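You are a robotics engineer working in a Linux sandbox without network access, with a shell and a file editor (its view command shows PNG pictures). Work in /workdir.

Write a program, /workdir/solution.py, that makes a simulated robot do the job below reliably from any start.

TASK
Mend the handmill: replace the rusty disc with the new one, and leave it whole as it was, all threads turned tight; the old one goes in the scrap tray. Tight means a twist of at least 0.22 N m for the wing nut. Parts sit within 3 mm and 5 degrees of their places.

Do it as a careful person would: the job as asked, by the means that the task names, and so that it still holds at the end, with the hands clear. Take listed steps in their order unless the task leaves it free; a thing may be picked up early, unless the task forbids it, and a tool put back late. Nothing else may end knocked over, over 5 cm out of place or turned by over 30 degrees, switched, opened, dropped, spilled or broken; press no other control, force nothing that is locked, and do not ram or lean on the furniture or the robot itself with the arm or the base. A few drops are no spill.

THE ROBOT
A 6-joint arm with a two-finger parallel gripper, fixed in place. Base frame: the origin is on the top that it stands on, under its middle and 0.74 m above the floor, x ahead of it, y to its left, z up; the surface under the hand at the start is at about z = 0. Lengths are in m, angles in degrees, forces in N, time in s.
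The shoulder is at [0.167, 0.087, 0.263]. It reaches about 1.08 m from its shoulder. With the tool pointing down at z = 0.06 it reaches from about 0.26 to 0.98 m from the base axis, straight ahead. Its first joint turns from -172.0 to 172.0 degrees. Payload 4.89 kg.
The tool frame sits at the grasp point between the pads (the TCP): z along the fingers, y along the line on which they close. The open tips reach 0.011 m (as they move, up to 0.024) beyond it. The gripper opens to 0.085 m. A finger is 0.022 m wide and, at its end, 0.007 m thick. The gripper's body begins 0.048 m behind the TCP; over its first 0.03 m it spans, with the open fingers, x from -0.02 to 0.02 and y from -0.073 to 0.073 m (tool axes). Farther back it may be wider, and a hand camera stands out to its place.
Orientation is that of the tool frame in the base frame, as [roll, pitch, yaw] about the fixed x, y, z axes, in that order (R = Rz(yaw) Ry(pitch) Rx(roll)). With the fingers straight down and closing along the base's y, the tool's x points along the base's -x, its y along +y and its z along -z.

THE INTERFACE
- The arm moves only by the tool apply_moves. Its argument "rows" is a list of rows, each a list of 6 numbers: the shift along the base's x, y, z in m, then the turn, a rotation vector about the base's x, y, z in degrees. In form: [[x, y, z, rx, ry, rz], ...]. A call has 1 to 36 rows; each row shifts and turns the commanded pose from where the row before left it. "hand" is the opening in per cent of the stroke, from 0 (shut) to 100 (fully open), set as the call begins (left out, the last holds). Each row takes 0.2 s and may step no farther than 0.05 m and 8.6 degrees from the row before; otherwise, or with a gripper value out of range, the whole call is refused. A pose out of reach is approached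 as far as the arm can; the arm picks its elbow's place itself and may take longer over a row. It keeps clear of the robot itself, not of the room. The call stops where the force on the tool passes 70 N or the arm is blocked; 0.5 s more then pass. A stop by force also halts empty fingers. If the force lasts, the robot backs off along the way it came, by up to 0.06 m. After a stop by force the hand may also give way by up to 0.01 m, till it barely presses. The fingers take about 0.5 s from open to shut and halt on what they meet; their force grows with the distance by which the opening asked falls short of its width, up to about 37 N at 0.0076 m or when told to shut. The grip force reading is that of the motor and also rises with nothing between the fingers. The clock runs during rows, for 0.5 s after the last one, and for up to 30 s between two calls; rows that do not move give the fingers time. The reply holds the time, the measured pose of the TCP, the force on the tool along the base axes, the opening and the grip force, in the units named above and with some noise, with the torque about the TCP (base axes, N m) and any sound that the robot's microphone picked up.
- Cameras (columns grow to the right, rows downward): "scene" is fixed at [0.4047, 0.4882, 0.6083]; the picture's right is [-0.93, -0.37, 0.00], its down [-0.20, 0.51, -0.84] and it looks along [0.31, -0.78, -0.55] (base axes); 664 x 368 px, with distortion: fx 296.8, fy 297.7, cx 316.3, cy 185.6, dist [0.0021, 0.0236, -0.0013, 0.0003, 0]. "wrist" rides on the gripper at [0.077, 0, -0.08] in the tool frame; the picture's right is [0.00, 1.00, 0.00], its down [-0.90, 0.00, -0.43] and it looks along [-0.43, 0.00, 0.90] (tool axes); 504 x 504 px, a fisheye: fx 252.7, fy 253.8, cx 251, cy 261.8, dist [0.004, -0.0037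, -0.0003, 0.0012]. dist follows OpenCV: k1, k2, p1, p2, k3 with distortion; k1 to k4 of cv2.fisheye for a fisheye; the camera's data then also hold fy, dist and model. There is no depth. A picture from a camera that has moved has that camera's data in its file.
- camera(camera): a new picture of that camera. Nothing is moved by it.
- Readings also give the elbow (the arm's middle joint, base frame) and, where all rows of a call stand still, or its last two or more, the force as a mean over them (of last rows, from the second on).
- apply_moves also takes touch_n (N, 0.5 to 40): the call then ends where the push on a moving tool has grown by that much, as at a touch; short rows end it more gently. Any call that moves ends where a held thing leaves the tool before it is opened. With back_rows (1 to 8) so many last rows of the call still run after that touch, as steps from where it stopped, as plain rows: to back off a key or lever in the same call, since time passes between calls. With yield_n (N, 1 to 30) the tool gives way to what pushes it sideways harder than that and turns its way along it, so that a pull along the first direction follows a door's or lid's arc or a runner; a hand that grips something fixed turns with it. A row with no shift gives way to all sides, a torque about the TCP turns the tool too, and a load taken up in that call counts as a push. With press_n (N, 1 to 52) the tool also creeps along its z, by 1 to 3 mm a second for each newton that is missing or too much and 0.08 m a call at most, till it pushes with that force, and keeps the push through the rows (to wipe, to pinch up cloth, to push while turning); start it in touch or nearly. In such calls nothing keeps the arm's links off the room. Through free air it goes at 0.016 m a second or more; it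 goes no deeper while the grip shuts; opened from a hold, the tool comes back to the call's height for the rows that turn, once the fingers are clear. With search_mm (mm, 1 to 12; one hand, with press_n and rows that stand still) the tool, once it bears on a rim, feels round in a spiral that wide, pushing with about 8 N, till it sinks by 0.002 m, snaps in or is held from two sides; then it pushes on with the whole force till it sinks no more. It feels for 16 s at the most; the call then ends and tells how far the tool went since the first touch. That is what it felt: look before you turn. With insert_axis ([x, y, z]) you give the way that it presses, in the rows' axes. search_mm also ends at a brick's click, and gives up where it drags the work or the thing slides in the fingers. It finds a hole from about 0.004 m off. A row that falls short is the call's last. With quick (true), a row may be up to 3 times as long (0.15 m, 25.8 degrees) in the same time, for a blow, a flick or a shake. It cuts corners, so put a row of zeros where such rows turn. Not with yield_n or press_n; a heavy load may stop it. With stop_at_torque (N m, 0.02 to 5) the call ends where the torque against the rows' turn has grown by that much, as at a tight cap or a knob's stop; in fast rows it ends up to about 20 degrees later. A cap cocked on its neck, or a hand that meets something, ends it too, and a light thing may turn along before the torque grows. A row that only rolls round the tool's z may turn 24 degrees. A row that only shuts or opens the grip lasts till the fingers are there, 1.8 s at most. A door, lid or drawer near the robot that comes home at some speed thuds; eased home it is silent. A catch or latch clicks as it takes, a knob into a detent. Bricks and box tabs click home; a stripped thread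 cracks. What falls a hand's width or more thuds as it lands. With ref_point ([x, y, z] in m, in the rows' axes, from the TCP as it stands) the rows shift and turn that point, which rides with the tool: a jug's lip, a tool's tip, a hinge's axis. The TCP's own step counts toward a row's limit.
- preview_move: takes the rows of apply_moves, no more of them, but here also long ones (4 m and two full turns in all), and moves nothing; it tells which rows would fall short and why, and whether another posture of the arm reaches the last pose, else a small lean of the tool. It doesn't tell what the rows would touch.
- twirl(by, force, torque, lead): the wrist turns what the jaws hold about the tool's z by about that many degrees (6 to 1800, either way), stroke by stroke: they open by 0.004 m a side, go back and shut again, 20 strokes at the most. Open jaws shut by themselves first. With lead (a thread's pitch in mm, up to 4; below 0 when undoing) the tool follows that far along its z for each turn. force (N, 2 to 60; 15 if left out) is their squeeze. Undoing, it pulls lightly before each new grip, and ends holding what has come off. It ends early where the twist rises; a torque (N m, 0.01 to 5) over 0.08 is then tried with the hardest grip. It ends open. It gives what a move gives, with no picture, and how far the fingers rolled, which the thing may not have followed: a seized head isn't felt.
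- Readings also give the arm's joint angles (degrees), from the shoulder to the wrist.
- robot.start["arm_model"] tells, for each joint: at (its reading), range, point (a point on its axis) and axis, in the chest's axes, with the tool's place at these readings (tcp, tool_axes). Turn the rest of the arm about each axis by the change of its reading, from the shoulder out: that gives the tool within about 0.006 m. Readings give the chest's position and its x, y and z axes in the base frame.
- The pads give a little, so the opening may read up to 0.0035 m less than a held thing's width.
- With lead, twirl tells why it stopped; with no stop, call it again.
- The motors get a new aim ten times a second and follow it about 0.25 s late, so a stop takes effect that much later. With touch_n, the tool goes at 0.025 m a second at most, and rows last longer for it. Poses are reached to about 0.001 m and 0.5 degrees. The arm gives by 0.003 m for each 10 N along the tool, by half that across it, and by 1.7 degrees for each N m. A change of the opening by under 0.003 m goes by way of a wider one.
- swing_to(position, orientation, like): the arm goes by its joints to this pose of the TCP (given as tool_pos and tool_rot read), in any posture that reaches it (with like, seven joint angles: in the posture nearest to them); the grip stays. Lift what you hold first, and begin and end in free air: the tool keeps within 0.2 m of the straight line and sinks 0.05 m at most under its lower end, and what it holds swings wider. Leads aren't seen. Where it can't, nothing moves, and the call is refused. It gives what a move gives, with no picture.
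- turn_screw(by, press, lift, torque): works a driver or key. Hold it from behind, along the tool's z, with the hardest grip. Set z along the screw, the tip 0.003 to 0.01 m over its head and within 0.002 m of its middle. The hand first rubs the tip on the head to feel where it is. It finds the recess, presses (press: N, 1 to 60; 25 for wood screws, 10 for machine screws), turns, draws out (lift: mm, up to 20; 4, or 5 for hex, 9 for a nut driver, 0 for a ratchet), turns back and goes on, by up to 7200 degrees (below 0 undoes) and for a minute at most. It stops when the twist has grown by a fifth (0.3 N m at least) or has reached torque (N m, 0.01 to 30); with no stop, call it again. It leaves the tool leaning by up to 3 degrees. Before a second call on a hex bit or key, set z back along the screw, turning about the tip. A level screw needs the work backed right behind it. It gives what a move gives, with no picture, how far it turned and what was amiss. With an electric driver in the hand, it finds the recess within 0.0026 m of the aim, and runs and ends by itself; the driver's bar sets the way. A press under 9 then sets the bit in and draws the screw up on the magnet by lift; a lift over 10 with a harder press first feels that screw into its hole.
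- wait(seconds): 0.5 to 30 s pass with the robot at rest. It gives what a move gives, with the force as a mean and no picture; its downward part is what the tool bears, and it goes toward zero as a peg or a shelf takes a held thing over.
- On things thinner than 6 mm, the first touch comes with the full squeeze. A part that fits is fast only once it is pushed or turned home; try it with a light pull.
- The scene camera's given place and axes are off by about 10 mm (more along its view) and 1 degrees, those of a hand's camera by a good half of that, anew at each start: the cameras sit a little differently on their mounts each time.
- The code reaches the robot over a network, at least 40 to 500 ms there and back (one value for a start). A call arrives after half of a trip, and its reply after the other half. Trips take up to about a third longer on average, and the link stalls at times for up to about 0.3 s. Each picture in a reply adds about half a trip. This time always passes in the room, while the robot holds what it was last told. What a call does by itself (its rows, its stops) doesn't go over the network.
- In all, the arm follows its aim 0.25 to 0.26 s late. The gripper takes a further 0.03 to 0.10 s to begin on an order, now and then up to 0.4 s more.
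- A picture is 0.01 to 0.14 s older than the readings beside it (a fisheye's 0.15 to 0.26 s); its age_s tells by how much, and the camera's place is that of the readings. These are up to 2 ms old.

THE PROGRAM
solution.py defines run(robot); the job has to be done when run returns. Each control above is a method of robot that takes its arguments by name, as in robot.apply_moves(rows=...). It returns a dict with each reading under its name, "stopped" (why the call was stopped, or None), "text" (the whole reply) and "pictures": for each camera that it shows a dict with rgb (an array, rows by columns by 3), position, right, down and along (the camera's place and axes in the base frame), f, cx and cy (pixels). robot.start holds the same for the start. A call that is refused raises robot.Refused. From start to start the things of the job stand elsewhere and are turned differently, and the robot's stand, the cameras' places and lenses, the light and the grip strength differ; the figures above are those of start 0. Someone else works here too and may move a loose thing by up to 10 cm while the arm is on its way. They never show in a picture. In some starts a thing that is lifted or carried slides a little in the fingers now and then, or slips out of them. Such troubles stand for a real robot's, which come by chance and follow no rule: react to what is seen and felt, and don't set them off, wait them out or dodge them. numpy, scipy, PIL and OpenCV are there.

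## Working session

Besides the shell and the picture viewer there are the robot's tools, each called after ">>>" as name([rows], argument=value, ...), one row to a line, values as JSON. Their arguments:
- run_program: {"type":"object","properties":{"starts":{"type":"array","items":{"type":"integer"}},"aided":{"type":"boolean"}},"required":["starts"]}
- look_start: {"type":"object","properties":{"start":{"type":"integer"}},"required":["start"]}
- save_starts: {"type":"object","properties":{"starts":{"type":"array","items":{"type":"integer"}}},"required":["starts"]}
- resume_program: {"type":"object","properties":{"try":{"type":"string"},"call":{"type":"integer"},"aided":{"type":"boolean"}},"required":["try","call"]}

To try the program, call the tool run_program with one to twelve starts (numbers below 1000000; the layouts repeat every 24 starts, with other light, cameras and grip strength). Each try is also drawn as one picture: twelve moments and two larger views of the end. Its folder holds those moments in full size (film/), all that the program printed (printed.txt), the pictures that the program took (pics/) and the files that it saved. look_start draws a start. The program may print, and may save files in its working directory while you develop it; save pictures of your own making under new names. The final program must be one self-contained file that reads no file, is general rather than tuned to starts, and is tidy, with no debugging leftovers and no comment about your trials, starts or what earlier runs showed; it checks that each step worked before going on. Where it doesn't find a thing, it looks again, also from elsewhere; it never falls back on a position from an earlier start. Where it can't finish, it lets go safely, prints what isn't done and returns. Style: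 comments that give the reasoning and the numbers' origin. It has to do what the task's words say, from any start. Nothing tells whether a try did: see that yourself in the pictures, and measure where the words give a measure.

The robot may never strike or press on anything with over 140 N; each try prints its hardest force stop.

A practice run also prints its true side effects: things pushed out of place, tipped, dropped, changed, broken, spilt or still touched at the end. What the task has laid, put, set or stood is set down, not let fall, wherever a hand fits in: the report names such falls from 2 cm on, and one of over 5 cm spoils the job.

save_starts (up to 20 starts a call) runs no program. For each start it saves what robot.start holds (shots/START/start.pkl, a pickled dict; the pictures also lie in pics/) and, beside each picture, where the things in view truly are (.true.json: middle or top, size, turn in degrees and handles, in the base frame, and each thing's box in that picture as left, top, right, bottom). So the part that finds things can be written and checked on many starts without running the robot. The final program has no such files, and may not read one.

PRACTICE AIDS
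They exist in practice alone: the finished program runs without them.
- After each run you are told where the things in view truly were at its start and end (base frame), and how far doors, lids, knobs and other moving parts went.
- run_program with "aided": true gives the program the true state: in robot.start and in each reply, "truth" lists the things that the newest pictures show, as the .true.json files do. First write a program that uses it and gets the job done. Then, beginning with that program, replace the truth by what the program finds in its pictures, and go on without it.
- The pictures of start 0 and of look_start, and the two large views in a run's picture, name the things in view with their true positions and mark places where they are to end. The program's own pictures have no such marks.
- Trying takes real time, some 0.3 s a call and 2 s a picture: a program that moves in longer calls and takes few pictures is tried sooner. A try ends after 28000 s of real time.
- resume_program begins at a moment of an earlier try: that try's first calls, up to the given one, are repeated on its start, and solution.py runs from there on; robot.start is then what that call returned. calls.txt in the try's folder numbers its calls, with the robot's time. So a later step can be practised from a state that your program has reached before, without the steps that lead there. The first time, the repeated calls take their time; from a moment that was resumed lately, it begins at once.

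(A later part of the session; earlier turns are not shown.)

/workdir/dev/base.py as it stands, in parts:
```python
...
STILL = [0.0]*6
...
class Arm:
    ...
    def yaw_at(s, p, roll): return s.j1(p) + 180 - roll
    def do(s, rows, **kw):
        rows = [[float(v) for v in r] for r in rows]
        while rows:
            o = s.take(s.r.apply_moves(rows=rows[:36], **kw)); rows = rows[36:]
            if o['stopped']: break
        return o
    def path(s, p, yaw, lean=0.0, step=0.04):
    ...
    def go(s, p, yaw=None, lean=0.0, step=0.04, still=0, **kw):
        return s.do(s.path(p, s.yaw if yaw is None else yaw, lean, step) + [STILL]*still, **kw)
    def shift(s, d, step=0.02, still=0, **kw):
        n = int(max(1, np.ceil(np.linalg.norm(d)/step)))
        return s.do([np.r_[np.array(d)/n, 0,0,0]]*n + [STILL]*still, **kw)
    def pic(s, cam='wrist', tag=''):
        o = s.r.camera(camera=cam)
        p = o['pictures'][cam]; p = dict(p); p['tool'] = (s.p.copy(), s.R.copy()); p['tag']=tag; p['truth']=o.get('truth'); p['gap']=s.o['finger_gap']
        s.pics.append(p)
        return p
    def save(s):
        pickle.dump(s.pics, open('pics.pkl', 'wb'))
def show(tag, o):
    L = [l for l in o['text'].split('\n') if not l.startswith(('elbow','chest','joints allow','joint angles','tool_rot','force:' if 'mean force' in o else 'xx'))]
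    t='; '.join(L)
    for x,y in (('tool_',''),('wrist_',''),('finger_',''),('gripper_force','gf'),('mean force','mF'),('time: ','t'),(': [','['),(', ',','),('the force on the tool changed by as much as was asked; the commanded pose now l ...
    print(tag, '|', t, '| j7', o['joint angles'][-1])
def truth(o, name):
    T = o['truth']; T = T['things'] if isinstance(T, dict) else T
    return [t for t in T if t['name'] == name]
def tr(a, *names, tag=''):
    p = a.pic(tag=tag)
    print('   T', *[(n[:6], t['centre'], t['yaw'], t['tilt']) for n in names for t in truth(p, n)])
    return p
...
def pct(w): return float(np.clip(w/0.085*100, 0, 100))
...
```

```bash
cd /workdir; head -c 3600 runs/009_start0/printed.txt
```

```text
down | t5.1; pos[0.2615,-0.0733,0.1625]; mF[0.01,-0.1,-0.39]; torque[-0.02,-0.02,0.02]; gap: 0.0553; gf: 0.1 | j7 -67.1
close | t7.0; pos[0.2615,-0.0729,0.1635]; mF[-0.59,2.05,2.92]; torque[0.01,0.03,0.02]; gap: 0.0049; gf: 34.5 | j7 -67.0
0 False -90 | t9.7; pos[0.2615,-0.0729,0.1639]; mF[-0.04,0.26,1.02]; torque[-0.19,-0.08,0.04]; gap: 0.0049; gf: 34.5 | j7 -156.4
   T ('wing n', [0.388, -0.054, 0.14], -172.0, 0) ('wing n', [0.261, -0.073, 0.14], -82.0, 0)
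pull | t11.6; pos[0.2615,-0.0728,0.164]; mF[1.33,-1.45,-6.31]; torque[-0.27,-0.05,-0.02]; gap: 0.0049; gf: 34.7 | j7 -156.4
close | t17.0; pos[0.2614,-0.0726,0.1626]; mF[-0.18,0.25,0.52]; torque[-0.19,-0.09,0.03]; gap: 0.0421; gf: 21.1 | j7 -66.9
1 True -180 | t19.3; pos[0.2614,-0.0725,0.1628]; mF[1.37,-1.12,-5.95]; torque[-0.06,-0.05,0.07]; gap: 0.0421; gf: 21.5 | j7 -156.4
   T ('wing n', [0.388, -0.054, 0.14], -172.0, 0) ('wing n', [0.261, -0.073, 0.141], 8.0, 0)
close | t24.4; pos[0.2617,-0.0727,0.1637]; mF[-0.33,0.94,2.61]; torque[0.06,0.04,0.01]; gap: 0.0051; gf: 34.8 | j7 -67.0
2 False -270 | t27.1; pos[0.2615,-0.0724,0.1641]; mF[0.43,-0.61,-2.82]; torque[0.29,0.0,-0.04]; gap: 0.0051; gf: 34.7 | j7 -156.5
   T ('wing n', [0.388, -0.054, 0.14], -172.0, 0) ('wing n', [0.261, -0.073, 0.141], 98.0, 0)
3 True -360 | t32.8; pos[0.2614,-0.0726,0.1632]; mF[1.27,-1.08,-6.6]; torque[-0.02,0.0,0.07]; gap: 0.0419; gf: 21.9 | j7 -157.1
   T ('wing n', [0.388, -0.054, 0.14], -172.0, 0) ('wing n', [0.261, -0.073, 0.141], -172.0, 0)
4 False -450 | t39.1; pos[0.2611,-0.0724,0.1652]; mF[0.11,-0.72,0.39]; torque[0.24,0.11,-0.02]; gap: 0.0051; gf: 34.1 | j7 -156.5
pull | t40.6; pos[0.2612,-0.0724,0.1652]; mF[-1.95,-2.75,-5.95]; torque[-0.15,0.04,0.0]; gap: 0.0051; gf: 34.7 | j7 -156.2
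pull | t66.2; pos[0.2611,-0.072,0.1663]; mF[1.06,-1.25,-6.56]; torque[0.01,-0.03,-0.01]; gap: 0.005; gf: 34.7 | j7 -156.6
pull | t90.5; pos[0.2607,-0.0722,0.1676]; mF[1.3,-1.41,-6.1]; torque[-0.04,0.01,-0.02]; gap: 0.0049; gf: 34.8 | j7 -156.3
pull | t126.3; pos[0.2609,-0.0716,0.1691]; mF[-4.04,1.04,-4.95]; torque[0.02,0.06,-0.04]; gap: 0.0049; gf: 34.4 | j7 -156.0
pull | t140.3; pos[0.2607,-0.0714,0.1701]; mF[-0.38,2.47,-5.31]; torque[0.08,0.01,-0.02]; gap: 0.0049; gf: 34.5 | j7 -156.1
21 True -1980 | t146.8; pos[0.2606,-0.0716,0.1689]; mF[0.79,-1.33,-6.06]; torque[-0.03,-0.03,0.03]; gap: 0.042; gf: 21.3 | j7 -156.9
22 False -2070 | t152.7; pos[0.2607,-0.0721,0.1708]; mF[-0.31,0.2,0.38]; torque[0.04,-0.02,-0.04]; gap: 0.0053; gf: 34.7 | j7 -155.9
pull | t154.2; pos[0.2607,-0.0721,0.1708]; mF[0.68,-0.48,-3.01]; torque[-0.01,0.0,0.0]; gap: 0.0046; gf: 34.2 | j7 -155.9
23 True -2160 | t160.8; pos[0.2606,-0.0719,0.1697]; mF[-2.69,-2.49,-5.06]; torque[-0.07,0.02,-0.04]; gap: 0.0422; gf: 21.7 | j7 -157.0
24 False -2250 | t166.5; pos[0.2609,-0.0713,0.1714]; mF[-0.6,0.38,0.55]; torque[0.01,0.02,0.0]; gap: 0.0049; gf: 34.7 | j7 -156.2
pull | t168.0; pos[0.2606,-0.0714,0.1729]; mF[-1.55,2.66,-0.26]; torque[0.09,0.01,-0.01]; gap: 0.0049; gf: 34.5 | j7 -156.3
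   T ('wing n', [0.387, -0.054, 0.14], -172.0, 0) ('wing n', [0.261, -0.074, 0.229], -82.0, 0)
set | t176.8; pos[0.6392,0.0195,0.0458]; force[0.4,0.8,0.7]; torque[-0.02,0.03,-0.01]; gap: 0.0049; gf: 34.7; stopped in row 6: touch | j7 -11.6
   T ('wing n', [0.387, -0.054, 0.14], -172.0, 0) ('wing n', [0.638, 0.019, 0.022], -180.0, 0)
down | t188.3; pos[0.3888,-0.0544,0.1622]; mF[-0.07,-0.11,-0.23]; torque[-0.02,0.03,0.01]; gap: 0.0557; gf: 0.2 | j7 48.9
10 True -1980 | t258.1; pos[0.3875,-0.0536,0.169]; mF[0.72,-0.68,-5.93]; torque[-0.05,-0.05,0.03]; gap: 0.0418; gf: 21
```

```bash
cd /workdir; cp runs/009_start0/pics.pkl dev/p009.pkl; tail -2 runs/009_start0/calls.txt; cat > dev/mont.py <<'EOF'
import pickle,numpy as np,cv2,sys
def mont(ims, cols, out='/tmp/a.png'):
    while len(ims)%cols: ims.append(np.zeros_like(ims[0]))
    cv2.imwrite(out,np.vstack([np.hstack(ims[i:i+cols]) for i in range(0,len(ims),cols)])[:,:,::-1])
def cr(p,x,y,w,s=400):
    im = p['rgb'] if isinstance(p,dict) else p
    M=np.array([[s/(2*w),0,s/2-x*s/(2*w)],[0,s/(2*w),s/2-y*s/(2*w)]])
    return cv2.warpAffine(im,M,(s,s),flags=cv2.INTER_CUBIC)
EOF
python3 -c "
import sys; sys.path.insert(0,'dev')
from mont import *
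P=pickle.load(open('dev/p009.pkl','rb'))
print([(i,p['tag']) for i,p in enumerate(P)])
mont([cr(P[4],252,330,100),cr(P[8],252,210,130),cr(P[10],252,270,150),cr(P[11],252,270,150),cr(P[12],252,210,130),cr(P[15],252,210,130)],3)
"
```

```text
149 356.8 s apply_moves
150 357.1 s preview_move
[(0, ''), (1, ''), (2, ''), (3, ''), (4, 'held'), (5, 'nutdown'), (6, 'held'), (7, 'nutdown'), (8, 'nonuts'), (9, 'nonuts'), (10, 'yokeheld'), (11, 'yokedown'), (12, 'yoke'), (13, 'yoke'), (14, 'yoke'), (15, 'noyoke'), (16, 'noyoke')]
```

View /tmp/a.png

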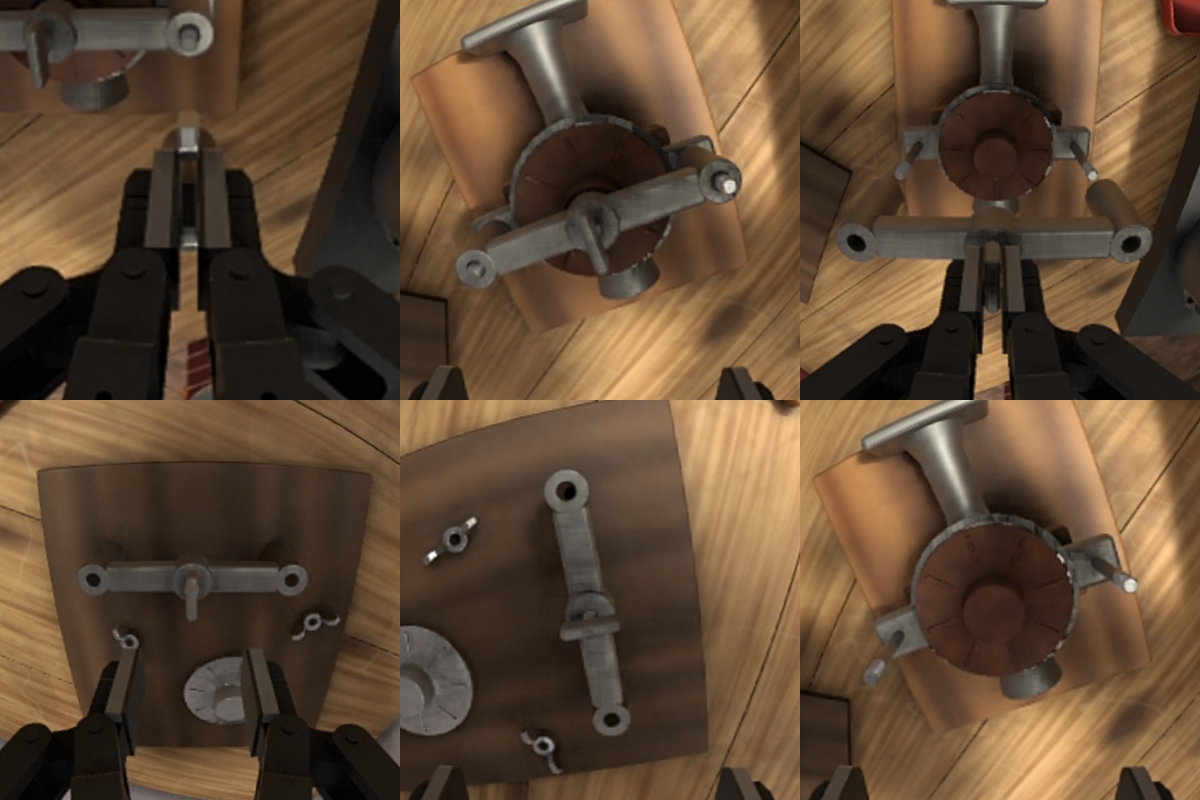

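```bash
cd /workdir; cat >> dev/base.py <<'EOF'
def orbit(a, c, z, tag, rs=(-150,-90,-30,30,90,150), back=0.03):
    for r in rs:
        yw=a.yaw_at(c,r); e=np.array([np.cos(np.radians(yw)),np.sin(np.radians(yw))])
        a.go(np.r_[c[:2]-back*e,z], yw, still=1, hand=100); a.pic(tag=tag)
EOF
cat dev/base.py > solution.py; cat >> solution.py <<'EOF'
def run(robot):
    a = Arm(robot)
    c = np.array([0.3250,-0.0631,0]); yaw=-171.7
    a.go([c[0],c[1],0.2], yaw-90, hand=pct(0.05))
    show('disc', a.go([c[0],c[1],0.1195], step=0.015, still=2))
    show('grip', a.do([STILL]*4, hand=0))
    show('lift', a.shift([0,0,0.02], step=0.005, still=3))
    show('lift', a.shift([0,0,0.08], step=0.02, still=3))
    tr(a,'rusty disc', tag='discheld')
    t=np.array([0.109,-0.283])
    show('tray', a.go([t[0],t[1],0.22], a.yaw_at(t,120)))
    show('tray', a.go([t[0],t[1],0.07]))
    show('set', a.shift([0,0,-0.045], step=0.004, touch_n=3))
    a.do([STILL]*2, hand=pct(0.05)); a.shift([0,0,0.07]); tr(a,'rusty disc',tag='discdown')
    a.shift([0,0,0.13])
    orbit(a, c, 0.19, 'bare', (-130,-70,70,130))
    a.shift([0,0,0.06])
    d=np.array([0.732,0.078])
    a.go([d[0],d[1],0.24], 190, hand=pct(0.05)); a.go([d[0],d[1],0.1]); 
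    show('disc', a.go([d[0],d[1],0.0435], step=0.015, still=2))
    show('grip', a.do([STILL]*4, hand=0))
    a.shift([0,0,0.19]); tr(a,'new disc', tag='newheld')
    a.go([c[0],c[1],0.23], yaw-45); a.go([c[0],c[1],0.15], still=2)
    tr(a,'new disc')
    show('set', a.shift([0,0,-0.04], step=0.004, touch_n=4)); tr(a,'new disc', tag='onshaft')
    show('search', a.do([STILL]*10, press_n=8)); tr(a,'new disc')
    for i in range(6):
        show('turn', a.do([[0,0,0,0,0,-2.5]]*4, press_n=6)); tr(a,'new disc')
        if a.p[2]<0.1215: break
    a.do([STILL]*2, hand=pct(0.05)); a.shift([0,0,0.1]); tr(a,'new disc','handmill body',tag='newin')
    a.save()
EOF
```

```text
(no output)
```

>>> resume_program(try="runs/009_start0", call=149, aided=true)

```text
start 0: the program ran to its end; ended at 441 s after 51 calls; force stops 0; side effects: none; picture: runs/010_start0/film.png
truly, at the start (base frame, m): handmill body middle [0.326, -0.073, 0.07], turned -172.0 degrees; new disc middle [0.732, 0.078, 0.023], turned 100.0 degrees; mill yoke middle [0.325, -0.064, 0.117], turned -172.0 degrees; wing nut middle [0.388, -0.054, 0.14], turned -172.0 degrees; wing nut middle [0.261, -0.073, 0.14], turned -172.0 degrees; rusty disc middle [0.325, -0.064, 0.099], turned -172.0 degrees; scrap tray top [0.109, -0.283, 0.004], turned -164.0 degrees; mill leaflet middle [0.314, -0.506, 0.133], turned -136.0 degrees
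truly, at the end (base frame, m): handmill body middle [0.325, -0.072, 0.07], turned -172.0 degrees; new disc middle [0.323, -0.062, 0.099], turned 8.0 degrees; mill yoke middle [0.591, 0.098, 0.049], turned 67.0 degrees; wing nut middle [0.68, 0.169, 0.022], turned -89.0 degrees; wing nut middle [0.637, 0.019, 0.022], turned -180.0 degrees; rusty disc middle [0.111, -0.284, 0.017], turned 42.0 degrees; scrap tray top [0.109, -0.283, 0.004], turned -164.0 degrees; scrap tray middle [0.109, -0.283, 0.014], turned -164.0 degrees; mill parts board middle [0.669, 0.076, 0.005], turned -113.0 degrees
1395]; mF[-0.08,0.29,-3.4]; torque[-0.01,0.01,-0.01]; gap: 0.0319; gf: 35.8 | j7 38.8
lift | t365.0; pos[0.325,-0.0629,0.2189]; mF[-0.07,0.1,-2.92]; torque[-0.02,0.0,0.02]; gap: 0.0319; gf: 36.5 | j7 39.0
   T ('rusty ', [0.325, -0.062, 0.199], -172.0, 0)
tray | t369.9; pos[0.1075,-0.2832,0.2214]; force[-0.6,0.1,-2.9]; torque[0.0,-0.03,-0.04]; gap: 0.0319; gf: 36.3 | j7 119.7
tray | t371.5; pos[0.1116,-0.2821,0.0709]; force[0.3,0.0,-3.4]; torque[0.01,0.0,0.0]; gap: 0.0319; gf: 36.6 | j7 120.3
set | t374.3; pos[0.1106,-0.2833,0.0367]; force[-0.5,0.6,-3.1]; torque[0.0,0.04,-0.01]; gap: 0.0319; gf: 36.5; stopped in row 11: touch | j7 120.2
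   T ('rusty ', [0.111, -0.284, 0.017], 42.0, 0)
disc | t410.9; pos[0.7327,0.0784,0.0437]; mF[-0.23,0.13,-0.24]; torque[0.0,-0.03,0.02]; gap: 0.0507; gf: 0.1 | j7 -15.0
grip | t412.7; pos[0.7328,0.0785,0.0441]; mF[-0.4,0.0,2.36]; torque[0.1,-0.05,-0.02]; gap: 0.0316; gf: 36.7 | j7 -15.0
   T ('new di', [0.732, 0.078, 0.212], 100.0, 0)
   T ('new di', [0.325, -0.064, 0.13], 53.0, 0)
set | t422.7; pos[0.3252,-0.0636,0.1346]; force[0.2,-0.8,-2.6]; torque[0.04,0.0,0.03]; gap: 0.0316; gf: 36.8; stopped in row 6: touch | j7 -5.7
   T ('new di', [0.325, -0.063, 0.114], 53.0, 1)
search | t425.8; pos[0.325,-0.0634,0.1326]; mF[-1.89,1.55,4.11]; torque[0.09,0.1,0.0]; gap: 0.0316; gf: 36.6 | j7 -5.7
   T ('new di', [0.324, -0.063, 0.112], 53.0, 3)
turn | t427.6; pos[0.325,-0.0637,0.1325]; force[-3.5,0.6,2.5]; torque[-0.02,0.14,-0.02]; gap: 0.0316; gf: 36.4 | j7 4.4
   T ('new di', [0.324, -0.063, 0.111], 43.0, 3)
turn | t429.5; pos[0.3251,-0.0639,0.1324]; force[-3.3,1.5,1.7]; torque[0.03,0.14,0.02]; gap: 0.0316; gf: 37.1 | j7 14.8
   T ('new di', [0.325, -0.063, 0.111], 33.0, 3)
turn | t431.4; pos[0.3251,-0.064,0.1318]; force[-3.9,-0.5,0.4]; torque[-0.05,0.16,0.0]; gap: 0.0316; gf: 37.4 | j7 24.3
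   T ('new di', [0.325, -0.064, 0.111], 23.0, 3)
turn | t433.3; pos[0.325,-0.0643,0.1315]; force[-4.3,-2.1,3.2]; torque[-0.09,0.17,-0.02]; gap: 0.0316; gf: 36.6 | j7 34.3
   T ('new di', [0.325, -0.064, 0.111], 13.0, 3)
turn | t435.2; pos[0.3244,-0.064,0.1305]; force[-5.2,-1.9,1.2]; torque[-0.01,0.17,0.06]; gap: 0.0316; gf: 36.5 | j7 44.0
   T ('new di', [0.324, -0.063, 0.11], 3.0, 3)
turn | t437.1; pos[0.3244,-0.0645,0.1307]; force[-6.4,-5.5,3.8]; torque[-0.09,0.25,0.26]; gap: 0.0316; gf: 37.3 | j7 54.1
   T ('new di', [0.324, -0.064, 0.11], -4.0, 6)
   T ('new di', [0.323, -0.062, 0.099], 8.0, 0) ('handmi', [0.325, -0.072, 0.07], -172.0, 0)
```

```bash
cd /workdir; head -c 1800 runs/010_start0/printed.txt; cp runs/010_start0/pics.pkl dev/p010.pkl;  tail -2 runs/010_start0/calls.txt; python3 -c "
import sys; sys.path.insert(0,'dev')
from mont import *
P=pickle.load(open('dev/p010.pkl','rb'))
print([(i,p['tag']) for i,p in enumerate(P)])
mont([cr(P[0],252,280,170),cr(P[1],252,270,150),cr(P[2],252,210,110),cr(P[3],252,210,110),cr(P[8],252,280,170),cr(P[-1],252,240,130)],3)
"
```

```text
disc | t358.9; pos[0.3249,-0.063,0.119]; mF[0.16,-0.23,-0.36]; torque[-0.02,0.02,0.02]; gap: 0.0499; gf: 0.1 | j7 38.8
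grip | t360.7; pos[0.3242,-0.0631,0.1188]; mF[-2.88,0.14,1.55]; torque[-0.05,-0.12,-0.03]; gap: 0.0319; gf: 36.5 | j7 38.8
lift | t362.8; pos[0.3242,-0.0635,0.1395]; mF[-0.08,0.29,-3.4]; torque[-0.01,0.01,-0.01]; gap: 0.0319; gf: 35.8 | j7 38.8
lift | t365.0; pos[0.325,-0.0629,0.2189]; mF[-0.07,0.1,-2.92]; torque[-0.02,0.0,0.02]; gap: 0.0319; gf: 36.5 | j7 39.0
   T ('rusty ', [0.325, -0.062, 0.199], -172.0, 0)
tray | t369.9; pos[0.1075,-0.2832,0.2214]; force[-0.6,0.1,-2.9]; torque[0.0,-0.03,-0.04]; gap: 0.0319; gf: 36.3 | j7 119.7
tray | t371.5; pos[0.1116,-0.2821,0.0709]; force[0.3,0.0,-3.4]; torque[0.01,0.0,0.0]; gap: 0.0319; gf: 36.6 | j7 120.3
set | t374.3; pos[0.1106,-0.2833,0.0367]; force[-0.5,0.6,-3.1]; torque[0.0,0.04,-0.01]; gap: 0.0319; gf: 36.5; stopped in row 11: touch | j7 120.2
   T ('rusty ', [0.111, -0.284, 0.017], 42.0, 0)
disc | t410.9; pos[0.7327,0.0784,0.0437]; mF[-0.23,0.13,-0.24]; torque[0.0,-0.03,0.02]; gap: 0.0507; gf: 0.1 | j7 -15.0
grip | t412.7; pos[0.7328,0.0785,0.0441]; mF[-0.4,0.0,2.36]; torque[0.1,-0.05,-0.02]; gap: 0.0316; gf: 36.7 | j7 -15.0
   T ('new di', [0.732, 0.078, 0.212], 100.0, 0)
   T ('new di', [0.325, -0.064, 0.13], 53.0, 0)
set | t422.7; pos[0.3252,-0.0636,0.1346]; force[0.2,-0.8,-2.6]; torque[0.04,0.0,0.03]; gap: 0.0316; gf: 36.8; stopped in row 6: touch | j7 -5.7
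   T ('new di', [0.325, -0.063, 0.114], 53.0, 1)
search | t425.8; pos[0.325,-0.0634,0.1326]; mF[-1.89,1.55,4.11]; torque[0.09,0.1,0.0]; gap: 0.0316; gf: 36.6 | j7 -5.7
   T ('new di', [0.324, -0.063, 0.112], 53.0, 3)
turn | t427.6; pos[0.325,-0.0637,0.1325]; force[-3.5,0.6,2.5]; torque[-0.02,0.14,-0.02]; gap: 0.0316; gf: 36.4 | j7 4.4
   T ('new 199 440.9 s apply_moves
200 441.1 s camera
[(0, 'discheld'), (1, 'discdown'), (2, 'bare'), (3, 'bare'), (4, 'bare'), (5, 'bare'), (6, 'newheld'), (7, ''), (8, 'onshaft'), (9, ''), (10, ''), (11, ''), (12, ''), (13, ''), (14, ''), (15, ''), (16, 'newin')]
```

View /tmp/a.png

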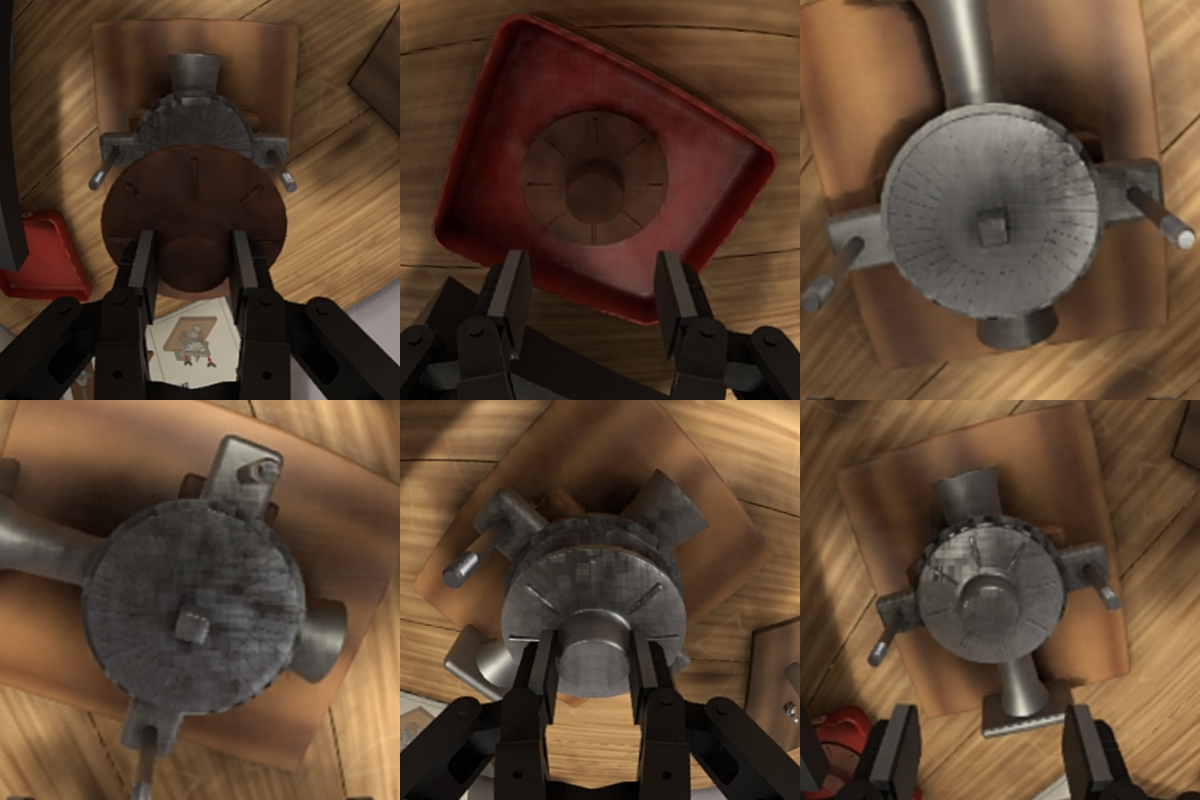

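```bash
cd /workdir; cat dev/base.py > solution.py; cat >> solution.py <<'EOF'
def run(robot):
    a = Arm(robot)
    for cam,p in robot.start['pictures'].items():
        p=dict(p); p['tag']='start'+cam; p['tool']=(a.p,a.R); p['truth']=robot.start['truth']; p['gap']=0.085; a.pics.append(p)
    y = truth(robot.start, 'mill yoke')[0]; c = np.array(y['centre']); yaw=y['yaw']
    d0 = np.array(truth(robot.start, 'new disc')[0]['centre'])
    a.go([a.p[0],a.p[1],0.33])
    orbit(a, c, 0.31, 'cal', (-130,-45,45,130))
    orbit(a, c, 0.22, 'mill', (120,-120), back=0.05)
    a.shift([0,0,0.08]); a.go([d0[0],d0[1],0.3], a.yaw_at(d0,-100))
    p=a.pic(tag='disc0'); d=np.array(truth(p,'new disc')[0]['centre'])
    if np.linalg.norm(d-d0)>0.003: print('moved', d0, d)
    orbit(a, d, 0.13, 'disc', (-130,130), back=0.05)
    for k in range(4):
        t=truth(a.pic(),'new disc')[0]
        if np.linalg.norm(d-t['centre'])>0.004: print(k,'moved', d, t['centre'])
        d=np.array(t['centre'])
        if t['tilt']>30 or d[2]>0.04: print('tilt',t); break
        a.go([d[0],d[1],0.1], a.yaw_at(d,120), hand=pct(0.055))
        o=a.go([d[0],d[1],d[2]+0.022], step=0.015)
        o=a.do([STILL]*3, hand=0); g=o['finger_gap']
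        if not 0.028<g<0.036: print(k,'missed',g, truth(a.pic(),'new disc')[0]['centre']); a.shift([0,0,0.1],hand=100); continue
        z0=a.p[2]-d[2]
        for tgt in ([d[0],d[1],0.21],[d[0]*0.6+c[0]*0.4,d[1]*0.6+c[1]*0.4,0.23],[d[0],d[1],0.21],[d[0],d[1],0.08]):
            o=a.go(tgt, a.yaw_at(tgt,120))
            if o['stopped']: print(k,'stop',np.round(tgt,2),a.p,o['text'].split('\n')[-1][:150], o['finger_gap']); break
        t=truth(a.pic(tag='held'),'new disc')
        if t:
            rel=a.p-t[0]['centre']-[0,0,z0]
            if np.linalg.norm(rel)>0.0025 or t[0]['tilt']>2: print(k,'rel',rel.round(4),t[0]['tilt'])
        if not o['stopped']: a.shift([0,0,-0.05], step=0.005, touch_n=3)
        a.do([STILL],hand=pct(0.06)); a.shift([0,0,0.09])
    a.save()
EOF
```

```text
(no output)
```

>>> run_program(starts=[1,2,3,4,5,6,7,8], aided=true)

```text
start 1: the program ran to its end; ended at 88 s after 64 calls; force stops 0; side effects: none; picture: runs/011_start1/film.png
truly, at the start (base frame, m): handmill body middle [0.446, -0.07, 0.07], turned -76.0 degrees; new disc middle [0.297, 0.171, 0.023], turned 9.0 degrees; mill yoke middle [0.436, -0.072, 0.117], turned -76.0 degrees; wing nut middle [0.421, -0.01, 0.14], turned -76.0 degrees; wing nut middle [0.451, -0.134, 0.14], turned -76.0 degrees; rusty disc middle [0.436, -0.072, 0.099], turned -76.0 degrees; scrap tray top [0.624, -0.293, 0.004], turned -63.0 degrees; scrap tray middle [0.624, -0.293, 0.014], turned -63.0 degrees
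truly, at the end (base frame, m): handmill body middle [0.446, -0.07, 0.07], turned -76.0 degrees; new disc middle [0.297, 0.171, 0.023], turned 13.0 degrees; mill yoke middle [0.436, -0.072, 0.117], turned -76.0 degrees; wing nut middle [0.421, -0.01, 0.14], turned -76.0 degrees; wing nut middle [0.451, -0.134, 0.14], turned -76.0 degrees; rusty disc middle [0.436, -0.072, 0.099], turned -76.0 degrees; scrap tray top [0.624, -0.293, 0.004], turned -63.0 degrees; mill parts board middle [0.197, 0.248, 0.005], turned -52.0 degrees
0 stop [0.3  0.17 0.21] [0.2977 0.17   0.2109] stopped in row 5: the held thing left the tool; the commanded pose is now the measured one 0.0
0 rel [-0.0003 -0.002   0.1661] 0

start 2: the program ran to its end; ended at 94 s after 68 calls; force stops 0; side effects: none; picture: runs/011_start2/film.png
truly, at the start (base frame, m): handmill body middle [0.164, 0.495, 0.07], turned 45.0 degrees; new disc middle [0.041, 0.358, 0.013], turned 9.0 degrees; mill yoke middle [0.171, 0.488, 0.117], turned 45.0 degrees; wing nut middle [0.126, 0.443, 0.14], turned 45.0 degrees; wing nut middle [0.217, 0.533, 0.14], turned 45.0 degrees; rusty disc middle [0.171, 0.488, 0.099], turned 45.0 degrees; scrap tray top [0.333, 0.689, 0.004], turned 18.0 degrees; scrap tray middle [0.333, 0.689, 0.014], turned 18.0 degrees
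truly, at the end (base frame, m): handmill body middle [0.164, 0.495, 0.07], turned 45.0 degrees; new disc middle [0.041, 0.357, 0.013], turned 8.0 degrees; mill yoke middle [0.171, 0.488, 0.117], turned 45.0 degrees; wing nut middle [0.126, 0.443, 0.14], turned 45.0 degrees; wing nut middle [0.217, 0.533, 0.14], turned 45.0 degrees; rusty disc middle [0.171, 0.488, 0.099], turned 45.0 degrees; scrap tray top [0.333, 0.689, 0.004], turned 18.0 degrees; mill parts board middle [-0.143, 0.284, 0.005], turned 45.0 degrees

start 3: the program ran to its end; ended at 99 s after 68 calls; force stops 0; side effects: none; picture: runs/011_start3/film.png
truly, at the start (base frame, m): handmill body middle [0.275, -0.312, 0.07], turned -92.0 degrees; new disc middle [0.403, -0.05, 0.023], turned -170.0 degrees; mill yoke middle [0.265, -0.312, 0.117], turned -92.0 degrees; wing nut middle [0.268, -0.248, 0.14], turned -92.0 degrees; wing nut middle [0.262, -0.376, 0.14], turned -92.0 degrees; rusty disc middle [0.265, -0.312, 0.099], turned -92.0 degrees; scrap tray top [0.219, -0.594, 0.004], turned -61.0 degrees; scrap tray middle [0.219, -0.594, 0.014], turned -61.0 degrees
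truly, at the end (base frame, m): handmill body middle [0.275, -0.312, 0.07], turned -92.0 degrees; new disc middle [0.402, -0.055, 0.023], turned -169.0 degrees; mill yoke middle [0.265, -0.312, 0.117], turned -92.0 degrees; wing nut middle [0.268, -0.248, 0.14], turned -92.0 degrees; wing nut middle [0.262, -0.376, 0.14], turned -92.0 degrees; rusty disc middle [0.265, -0.312, 0.099], turned -92.0 degrees; scrap tray top [0.219, -0.594, 0.004], turned -61.0 degrees; mill parts board middle [0.294, -0.02, 0.005], turned -83.0 degrees

start 4: the program ran to its end; ended at 101 s after 68 calls; force stops 0; side effects: none; picture: runs/011_start4/film.png
truly, at the start (base frame, m): handmill body middle [0.406, 0.01, 0.07], turned -43.0 degrees; new disc middle [0.322, 0.319, 0.023], turned 118.0 degrees; mill yoke middle [0.399, 0.003, 0.117], turned -43.0 degrees; wing nut middle [0.352, 0.046, 0.14], turned -43.0 degrees; wing nut middle [0.445, -0.041, 0.14], turned -43.0 degrees; rusty disc middle [0.399, 0.003, 0.099], turned -43.0 degrees; scrap tray top [0.571, -0.211, 0.004], turned -17.0 degrees; scrap tray middle [0.571, -0.211, 0.014], turned -17.0 degrees
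truly, at the end (base frame, m): handmill body middle [0.406, 0.01, 0.07], turned -43.0 degrees; new disc middle [0.324, 0.319, 0.023], turned 119.0 degrees; mill yoke middle [0.399, 0.003, 0.117], turned -43.0 degrees; wing nut middle [0.352, 0.046, 0.14], turned -43.0 degrees; wing nut middle [0.445, -0.041, 0.14], turned -43.0 degrees; rusty disc middle [0.399, 0.003, 0.099], turned -43.0 degrees; scrap tray top [0.571, -0.211, 0.004], turned -17.0 degrees; mill parts board middle [0.239, 0.266, 0.005], turned -48.0 degrees

start 5: the program ran to its end; ended at 99 s after 68 calls; force stops 0; side effects: none; picture: runs/011_start5/film.png
truly, at the start (base frame, m): handmill body middle [0.342, 0.011, 0.07], turned -165.0 degrees; new disc middle [0.558, 0.185, 0.022], turned -28.0 degrees; mill yoke middle [0.339, 0.02, 0.117], turned -165.0 degrees; wing nut middle [0.401, 0.037, 0.14], turned -165.0 degrees; wing nut middle [0.277, 0.004, 0.14], turned -165.0 degrees; rusty disc middle [0.339, 0.02, 0.099], turned -165.0 degrees; scrap tray top [0.214, -0.245, 0.004], turned -144.0 degrees
truly, at the end (base frame, m): handmill body middle [0.342, 0.011, 0.07], turned -165.0 degrees; new disc middle [0.555, 0.178, 0.02], turned -28.0 degrees; mill yoke middle [0.339, 0.02, 0.117], turned -165.0 degrees; wing nut middle [0.401, 0.037, 0.14], turned -165.0 degrees; wing nut middle [0.277, 0.004, 0.14], turned -165.0 degrees; rusty disc middle [0.339, 0.02, 0.099], turned -165.0 degrees; scrap tray top [0.214, -0.245, 0.004], turned -144.0 degrees; mill parts board middle [0.608, 0.32, 0.005], turned -125.0 degrees
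0 rel [ 0.     -0.0002  0.0003] 11
1 rel [-0.0005 -0.0002 -0.0003] 11
2 rel [ 0.0004  0.0025 -0.0002] 11
3 moved [0.558 0.182 0.021] [0.556, 0.178, 0.02]
3 rel [-0.0001  0.0005 -0.0005] 10

start 6: the program ran to its end; ended at 127 s after 68 calls; force stops 0; side effects: none; picture: runs/011_start6/film.png
truly, at the start (base frame, m): handmill body middle [0.307, 0.162, 0.07], turned -127.0 degrees; new disc middle [0.37, 0.434, 0.023], turned 79.0 degrees; mill yoke middle [0.299, 0.168, 0.117], turned -127.0 degrees; wing nut middle [0.338, 0.219, 0.14], turned -127.0 degrees; wing nut middle [0.261, 0.116, 0.14], turned -127.0 degrees; rusty disc middle [0.299, 0.168, 0.099], turned -127.0 degrees; scrap tray top [0.283, -0.161, 0.004], turned -99.0 degrees; mill parts board middle [0.229, 0.496, 0.005], turned -97.0 degrees
truly, at the end (base frame, m): handmill body middle [0.307, 0.162, 0.07], turned -127.0 degrees; new disc middle [0.371, 0.43, 0.023], turned 81.0 degrees; mill yoke middle [0.299, 0.168, 0.117], turned -127.0 degrees; wing nut middle [0.338, 0.219, 0.14], turned -127.0 degrees; wing nut middle [0.261, 0.116, 0.14], turned -127.0 degrees; rusty disc middle [0.299, 0.168, 0.099], turned -127.0 degrees; scrap tray top [0.283, -0.161, 0.004], turned -99.0 degrees; mill parts board middle [0.229, 0.496, 0.005], turned -97.0 degrees

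start 7: the program ran to its end; ended at 112 s after 68 calls; force stops 0; side effects: none; picture: runs/011_start7/film.png
truly, at the start (base frame, m): handmill body middle [0.49, -0.143, 0.07], turned -39.0 degrees; new disc middle [0.429, 0.105, 0.021], turned 102.0 degrees; mill yoke middle [0.484, -0.151, 0.117], turned -39.0 degrees; wing nut middle [0.434, -0.111, 0.14], turned -39.0 degrees; wing nut middle [0.534, -0.191, 0.14], turned -39.0 degrees; rusty disc middle [0.484, -0.151, 0.099], turned -39.0 degrees; scrap tray top [0.714, -0.36, 0.004], turned -65.0 degrees; mill parts board middle [0.33, 0.229, 0.005], turned -25.0 degrees
truly, at the end (base frame, m): handmill body middle [0.49, -0.143, 0.07], turned -39.0 degrees; new disc middle [0.433, 0.1, 0.02], turned 108.0 degrees; mill yoke middle [0.484, -0.151, 0.117], turned -39.0 degrees; wing nut middle [0.434, -0.111, 0.14], turned -39.0 degrees; wing nut middle [0.534, -0.191, 0.14], turned -39.0 degrees; rusty disc middle [0.484, -0.151, 0.099], turned -39.0 degrees; scrap tray top [0.714, -0.36, 0.004], turned -65.0 degrees; mill parts board middle [0.33, 0.229, 0.005], turned -25.0 degrees
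0 rel [ 0.0003 -0.0005  0.0021] 4
1 rel [0.0007 0.0002 0.0014] 4
2 rel [0.001  0.0006 0.0011] 3
3 moved [0.432 0.106 0.021] [0.433, 0.102, 0.02]
3 rel [ 0.0001 -0.0003  0.0007] 3

start 8: the program ran to its end; ended at 103 s after 68 calls; force stops 0; side effects: none; picture: runs/011_start8/film.png
truly, at the start (base frame, m): handmill body middle [0.359, -0.212, 0.07], turned 142.0 degrees; new disc middle [0.771, -0.344, 0.023], turned -100.0 degrees; mill yoke middle [0.365, -0.204, 0.117], turned 142.0 degrees; wing nut middle [0.415, -0.244, 0.14], turned 142.0 degrees; wing nut middle [0.314, -0.165, 0.14], turned 142.0 degrees; rusty disc middle [0.365, -0.204, 0.099], turned 142.0 degrees; scrap tray top [0.071, -0.278, 0.004], turned -170.0 degrees
truly, at the end (base frame, m): handmill body middle [0.359, -0.212, 0.07], turned 142.0 degrees; new disc middle [0.767, -0.346, 0.023], turned -99.0 degrees; mill yoke middle [0.365, -0.204, 0.117], turned 142.0 degrees; wing nut middle [0.415, -0.244, 0.14], turned 142.0 degrees; wing nut middle [0.314, -0.165, 0.14], turned 142.0 degrees; rusty disc middle [0.365, -0.204, 0.099], turned 142.0 degrees; scrap tray top [0.071, -0.278, 0.004], turned -170.0 degrees; mill parts board middle [0.741, -0.259, 0.005], turned -154.0 degrees
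1 rel [-0.0004  0.0001  0.0107] 0
2 rel [0.0006 0.0003 0.0042] 0
```

```bash
cd /workdir; for i in 1 2 3 4 5 6 7 8; do cp runs/011_start$i/pics.pkl dev/s$i.pkl; done; cat > dev/cam.py <<'EOF'
import numpy as np, cv2
from scipy.optimize import least_squares
from scipy.spatial.transform import Rotation as Rot

class View:
    def __init__(self, pic, fix=np.zeros(6)):
        self.pic = pic
        self.rgb = pic['rgb']
        self.focal = np.array([pic['f'], pic.get('fy', pic['f'])])
        self.centre = np.array([pic['cx'], pic['cy']])
        self.dist = np.array(pic['dist'], float)
        self.fisheye = pic['model'] == 'fisheye'
        self.mount(fix)
    def mount(self, fix):
        axes = Rot.from_matrix(np.column_stack([self.pic[k] for k in ('right', 'down', 'along')])).as_matrix()
        self.eye = self.pic['position'] + axes @ fix[:3]
        self.axes = axes @ Rot.from_rotvec(fix[3:]).as_matrix()
    def project(self, points):
        q = (np.asarray(points) - self.eye) @ self.axes
        r = np.hypot(q[..., 0], q[..., 1]) + 1e-12
        k = self.dist
        if self.fisheye:
            t = np.arctan2(r, q[..., 2]); s = t*t
            out = t*(1+s*(k[0]+s*(k[1]+s*(k[2]+s*k[3]))))
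        else:
            t = np.minimum(r/np.maximum(q[..., 2], 1e-6), 3); s = t*t
            out = t*(1+s*(k[0]+s*k[1]))
        return q[..., :2]*(out/r)[..., None]*self.focal + self.centre
    def rays(self, px):
        m = (np.asarray(px, float)-self.centre)/self.focal
        out = np.linalg.norm(m, axis=-1)+1e-12
        t = out; k = self.dist
        for _ in range(5):
            s = t*t
            t = out/(1+s*(k[0]+s*(k[1]+(s*(k[2]+s*k[3]) if self.fisheye else 0))))
        if not self.fisheye: t = np.arctan(t)
        return np.concatenate([m*(np.sin(t)/out)[..., None], np.cos(t)[..., None]], -1) @ self.axes.T
    def on_plane(self, px, z):
        d = self.rays(px)
        return self.eye + d*((z-self.eye[2])/np.minimum(d[..., 2], -1e-3))[..., None]

def grid(centre, half, cell, z):
    u = np.arange(-round(half/cell), round(half/cell)+1)*cell
    x, y = np.meshgrid(centre[0]+u, centre[1]+u)
    return np.dstack([x, y, np.full_like(x, z)])
def sample(img, px):
    px = px.astype(np.float32)
    return cv2.remap(img, px[..., 0], px[..., 1], cv2.INTER_LINEAR)
EOF
cat > dev/cal.py <<'EOF'
import sys; sys.path.insert(0,'/workdir/dev')
from cam import *
import pickle, time, itertools
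def usable(v):
    h,w=v.rgb.shape[:2]; y,x=np.mgrid[:h,:w]
    return ((np.hypot(x-v.centre[0],y-v.centre[1])<245)&(y<300)&(y>2)).astype(np.float32)
def calibrate(views, centre, verbose=False, extra=False):
    fix=np.zeros(6); cell=0.0012; H=12
    G=grid(centre,0.36,cell,0.0)
    for reach in (20,4):
        maps=[]
        for v in views:
            v.mount(fix); px=v.project(G)
            g=sample(np.log(v.rgb.astype(np.float32).mean(2)+8),px)
            g=cv2.GaussianBlur(g,(0,0),0.8)-cv2.GaussianBlur(g,(0,0),4)
            ok=cv2.erode(sample(usable(v),px),np.ones((2*H+1,)*2))>0.99
            maps.append((np.clip(g,-0.06,0.06),ok))
        ia,ib,pa,pb=[],[],[],[]
        for i,j in itertools.combinations(range(len(views)),2):
            (A,oa),(B,ob)=maps[i],maps[j]
            ok=(oa&ob).astype(np.uint8); m=H+reach+1; ok[:m]=ok[-m:]=0; ok[:,:m]=ok[:,-m:]=0
            pts=cv2.goodFeaturesToTrack(A,250,0.01,14,mask=ok,blockSize=15)
            if pts is None: continue
            for x,y in pts[:,0].astype(int):
                s=cv2.matchTemplate(B[y-H-reach:y+H+reach+1,x-H-reach:x+H+reach+1],A[y-H:y+H+1,x-H:x+H+1],cv2.TM_CCOEFF_NORMED)
                _,top,_,(u,w)=cv2.minMaxLoc(s)
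                if top<0.7 or not(0<u<2*reach and 0<w<2*reach): continue
                n=s[w-1:w+2,u-1:u+2]
                g=np.array([n[1,2]-n[1,0],n[2,1]-n[0,1]])/2
                xy=(n[2,2]+n[0,0]-n[0,2]-n[2,0])/4
                Hs=-np.array([[n[1,2]+n[1,0]-2*top,xy],[xy,n[2,1]+n[0,1]-2*top]])
                if np.linalg.eigvalsh(Hs)[0]<0.02: continue
                d=np.array([u,w])-reach+np.linalg.solve(Hs,g)
                ia.append(i);ib.append(j);pa.append(views[i].project(G[y,x]));pb.append(views[j].project(G[y,x]+np.r_[d*cell,0]))
        ia,ib,pa,pb=map(np.array,(ia,ib,pa,pb))
        def res(f):
            out=np.zeros((len(ia),3))
            for k,v in enumerate(views):
                v.mount(f[:6])
                if len(f)>6: v.focal=np.array([v.pic['f'],v.pic['fy']])*(1+f[6]); v.centre=np.array([v.pic['cx'],v.pic['cy']])+f[7:9]*250
                out[ia==k]+=v.on_plane(pa[ia==k],0); out[ib==k]-=v.on_plane(pb[ib==k],0)
            return out[:,:2].ravel()*1000
        for sc in ((3,1,0.4) if reach>10 else (0.3,)):
            fix=least_squares(res,fix,loss='cauchy',f_scale=sc,x_scale=0.01).x
        e=np.linalg.norm(res(fix).reshape(-1,2),axis=1)
        if verbose: print('  n',len(e),'inl',(e<0.8).sum(),'med %.2f'%np.median(e[e<1.5]),(fix[:3]*1000).round(2),np.degrees(fix[3:]).round(2))
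    if extra:
        f=least_squares(res,np.r_[fix,0,0,0],loss='cauchy',f_scale=0.3,x_scale=0.01).x
        e=np.linalg.norm(res(f).reshape(-1,2),axis=1)
        print('  extra inl',(e<0.8).sum(),'med %.2f'%np.median(e[e<1.5]),(f[:3]*1000).round(2),np.degrees(f[3:6]).round(2),f[6].round(4),(f[7:]*250).round(2)); res(np.r_[fix,0,0,0])
    return fix
def tru(p,name):
    T=p['truth']; T=T['things'] if isinstance(T,dict) else T
    return [t for t in T if t['name']==name]
if __name__=='__main__':
    fixes={}
    for n in ['p008']+[f's{i}' for i in range(1,9)]:
        P=pickle.load(open(f'/workdir/dev/{n}.pkl','rb'))
        V=[View(p) for p in P if p['tag']=='cal']
        c=tru(V[0].pic,'mill yoke')[0]['centre']
        t=time.time(); print(n); fixes[n]=calibrate(V,c,True,True)
    print(time.time()-t)
    pickle.dump(fixes,open('/workdir/dev/fixes.pkl','wb'))
EOF
python3 dev/cal.py
```

```text
p008
  n 1725 inl 433 med 0.97 [ -1.   -99.28 306.34] [ -0.09   6.27 -11.43]Traceback (most recent call last):
  File "/workdir/dev/cal.py", line 61, in <module>
    t=time.time(); print(n); fixes[n]=calibrate(V,c,True,True)
                                      ~~~~~~~~~^^^^^^^^^^^^^^^
  File "/workdir/dev/cal.py", line 44, in calibrate
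    fix=least_squares(res,fix,loss='cauchy',f_scale=sc,x_scale=0.01).x
        ~~~~~~~~~~~~~^^^^^^^^^^^^^^^^^^^^^^^^^^^^^^^^^^^^^^^^^^^^^^^
    return func(*args, **kwargs)
    vector_fun = VectorFunction(
        fun_wrapped,
    ...<6 lines>...
        workers=workers
    )
    self._update_fun()
    ~~~~~~~~~~~~~~~~^^
    self.f = self.fun_wrapped(xp_copy(self.x))
             ~~~~~~~~~~~~~~~~^^^^^^^^^^^^^^^^^
    return np.atleast_1d(self.fun(x))
                         ~~~~~~~~^^^
    return self.f(x, *self.args, **self.kwargs)
           ~~~~~~^^^^^^^^^^^^^^^^^^^^^^^^^^^^^^
  File "/workdir/dev/cal.py", line 41, in res
    out[ia==k]+=v.on_plane(pa[ia==k],0); out[ib==k]-=v.on_plane(pb[ib==k],0)
                ~~~~~~~~~~^^^^^^^^^^^^^
  File "/workdir/dev/cam.py", line 39, in on_plane
    d = self.rays(px)
  File "/workdir/dev/cam.py", line 30, in rays
    m = (np.asarray(px, float)-self.centre)/self.focal
         ~~~~~~~~~~~~~~~~~~~~~^~~~~~~~~~~~
ValueError: operands could not be broadcast together with shapes (0,) (2,) 
```

```bash
cd /workdir; python3 - <<'EOF'
s=open('dev/cal.py').read()
i=s.index('        def res(f):'); j=s.index('        for sc in')
s=s[:i]+'''        def res(f):
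            W=np.zeros((len(ia),3)); out=np.zeros((len(ia),2))
            for k,v in enumerate(views):
                v.mount(f[:6])
                if len(f)>6: v.focal=np.array([v.pic['f'],v.pic['fy']])*(1+f[6]); v.centre=np.array([v.pic['cx'],v.pic['cy']])+f[7:9]*250
                W[ia==k]=v.on_plane(pa[ia==k],0)
            for k,v in enumerate(views): out[ib==k]=v.project(W[ib==k])-pb[ib==k]
            return out.ravel()
'''+s[j:]
s=s.replace("ok=(oa&ob).astype(np.uint8)","ok=(oa&ob&(np.linalg.norm(G[...,:2]-centre[:2],axis=2)>0.16)).astype(np.uint8)")
s=s.replace("(20,4)","(24,4)")
open('dev/cal.py','w').write(s)
EOF
python3 dev/cal.py 2>&1 | tail -38
```

```text
p008
  n 1471 inl 1026 med 0.34 [ 2.34 -8.17  1.72] [-0.19  0.28  0.46]
  n 1295 inl 1015 med 0.20 [ 2.44 -9.14  4.81] [-0.2   0.18  0.69]
  extra inl 1016 med 0.19 [ 3.28 -7.75 -0.62] [-0.48  0.13  1.13] 0.01 [0.87 1.74]
s1
  n 408 inl 247 med 0.35 [ 0.65 -6.81 36.46] [ 0.73  0.57 -0.78]
  n 372 inl 265 med 0.27 [ 1.09 -6.06 34.16] [ 0.72  0.31 -0.24]
  extra inl 262 med 0.27 [ 2.12 -7.64 41.23] [0.61 0.11 0.55] -0.0042 [0.96 0.59]
s2
  n 500 inl 345 med 0.42 [-2.55 -7.94 11.12] [ 0.47  1.45 -3.74]
  n 480 inl 327 med 0.39 [-1.95 -5.43  2.96] [ 0.45  1.17 -3.17]
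  extra inl 332 med 0.38 [-2.25 -4.5   0.87] [ 0.02  1.7  -3.85] 0.0116 [0.99 2.89]
s3
  n 322 inl 171 med 0.49 [ -0.71 -17.91  50.11] [ 0.39  0.23 -1.68]
  n 177 inl 97 med 0.35 [  0.42 -14.67  38.05] [ 0.27 -0.49 -0.12]
  extra inl 96 med 0.36 [-0.17 -8.28 14.37] [-0.39  0.3  -1.21] 0.0254 [1.3  4.08]
s4
  n 821 inl 613 med 0.37 [ -8.13  13.82 -18.39] [ 0.33  2.   -5.  ]
  n 771 inl 593 med 0.34 [ -8.07  15.72 -23.8 ] [ 0.33  1.88 -4.74]
  extra inl 584 med 0.32 [ -7.57  18.83 -34.12] [-0.07  1.76 -4.19] 0.0163 [0.58 2.96]
s5
  n 709 inl 458 med 0.27 [ -0.73  10.16 -22.2 ] [-0.41  1.4  -3.36]
  n 649 inl 503 med 0.19 [ -0.25  10.05 -22.06] [-0.42  1.13 -2.79]
  extra inl 507 med 0.16 [  1.19  13.03 -30.99] [-0.8   1.04 -2.06] 0.0108 [1.48 2.58]
s6
  n 370 inl 226 med 0.41 [ 11.46 -10.33  33.24] [-0.46 -5.69 11.99]
  n 315 inl 228 med 0.31 [ 9.51 -4.98 14.87] [-0.5  -4.08  8.53]
  extra inl 231 med 0.30 [11.39 -1.62  4.19] [-1.15 -4.54  9.74] 0.0242 [1.09 4.52]
s7
  n 464 inl 338 med 0.24 [-3.01 -5.21 -3.25] [ 0.44 -1.25  1.68]
  n 434 inl 334 med 0.17 [-2.67 -5.   -3.87] [ 0.44 -1.35  1.86]
  extra inl 335 med 0.16 [ -2.18  -2.09 -11.83] [ 0.14 -1.3   2.05] 0.0069 [0.79 1.97]
s8
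  n 389 inl 287 med 0.34 [ 4.22 -5.23 17.21] [ 0.2   1.74 -5.08]
  n 312 inl 275 med 0.31 [ 4.13 -7.45 23.47] [ 0.18  1.74 -5.1 ]
  extra inl 280 med 0.29 [ 3.64 -2.22  4.91] [-0.31  2.61 -6.47] 0.0201 [1.21 3.38]
0.7651324272155762
```

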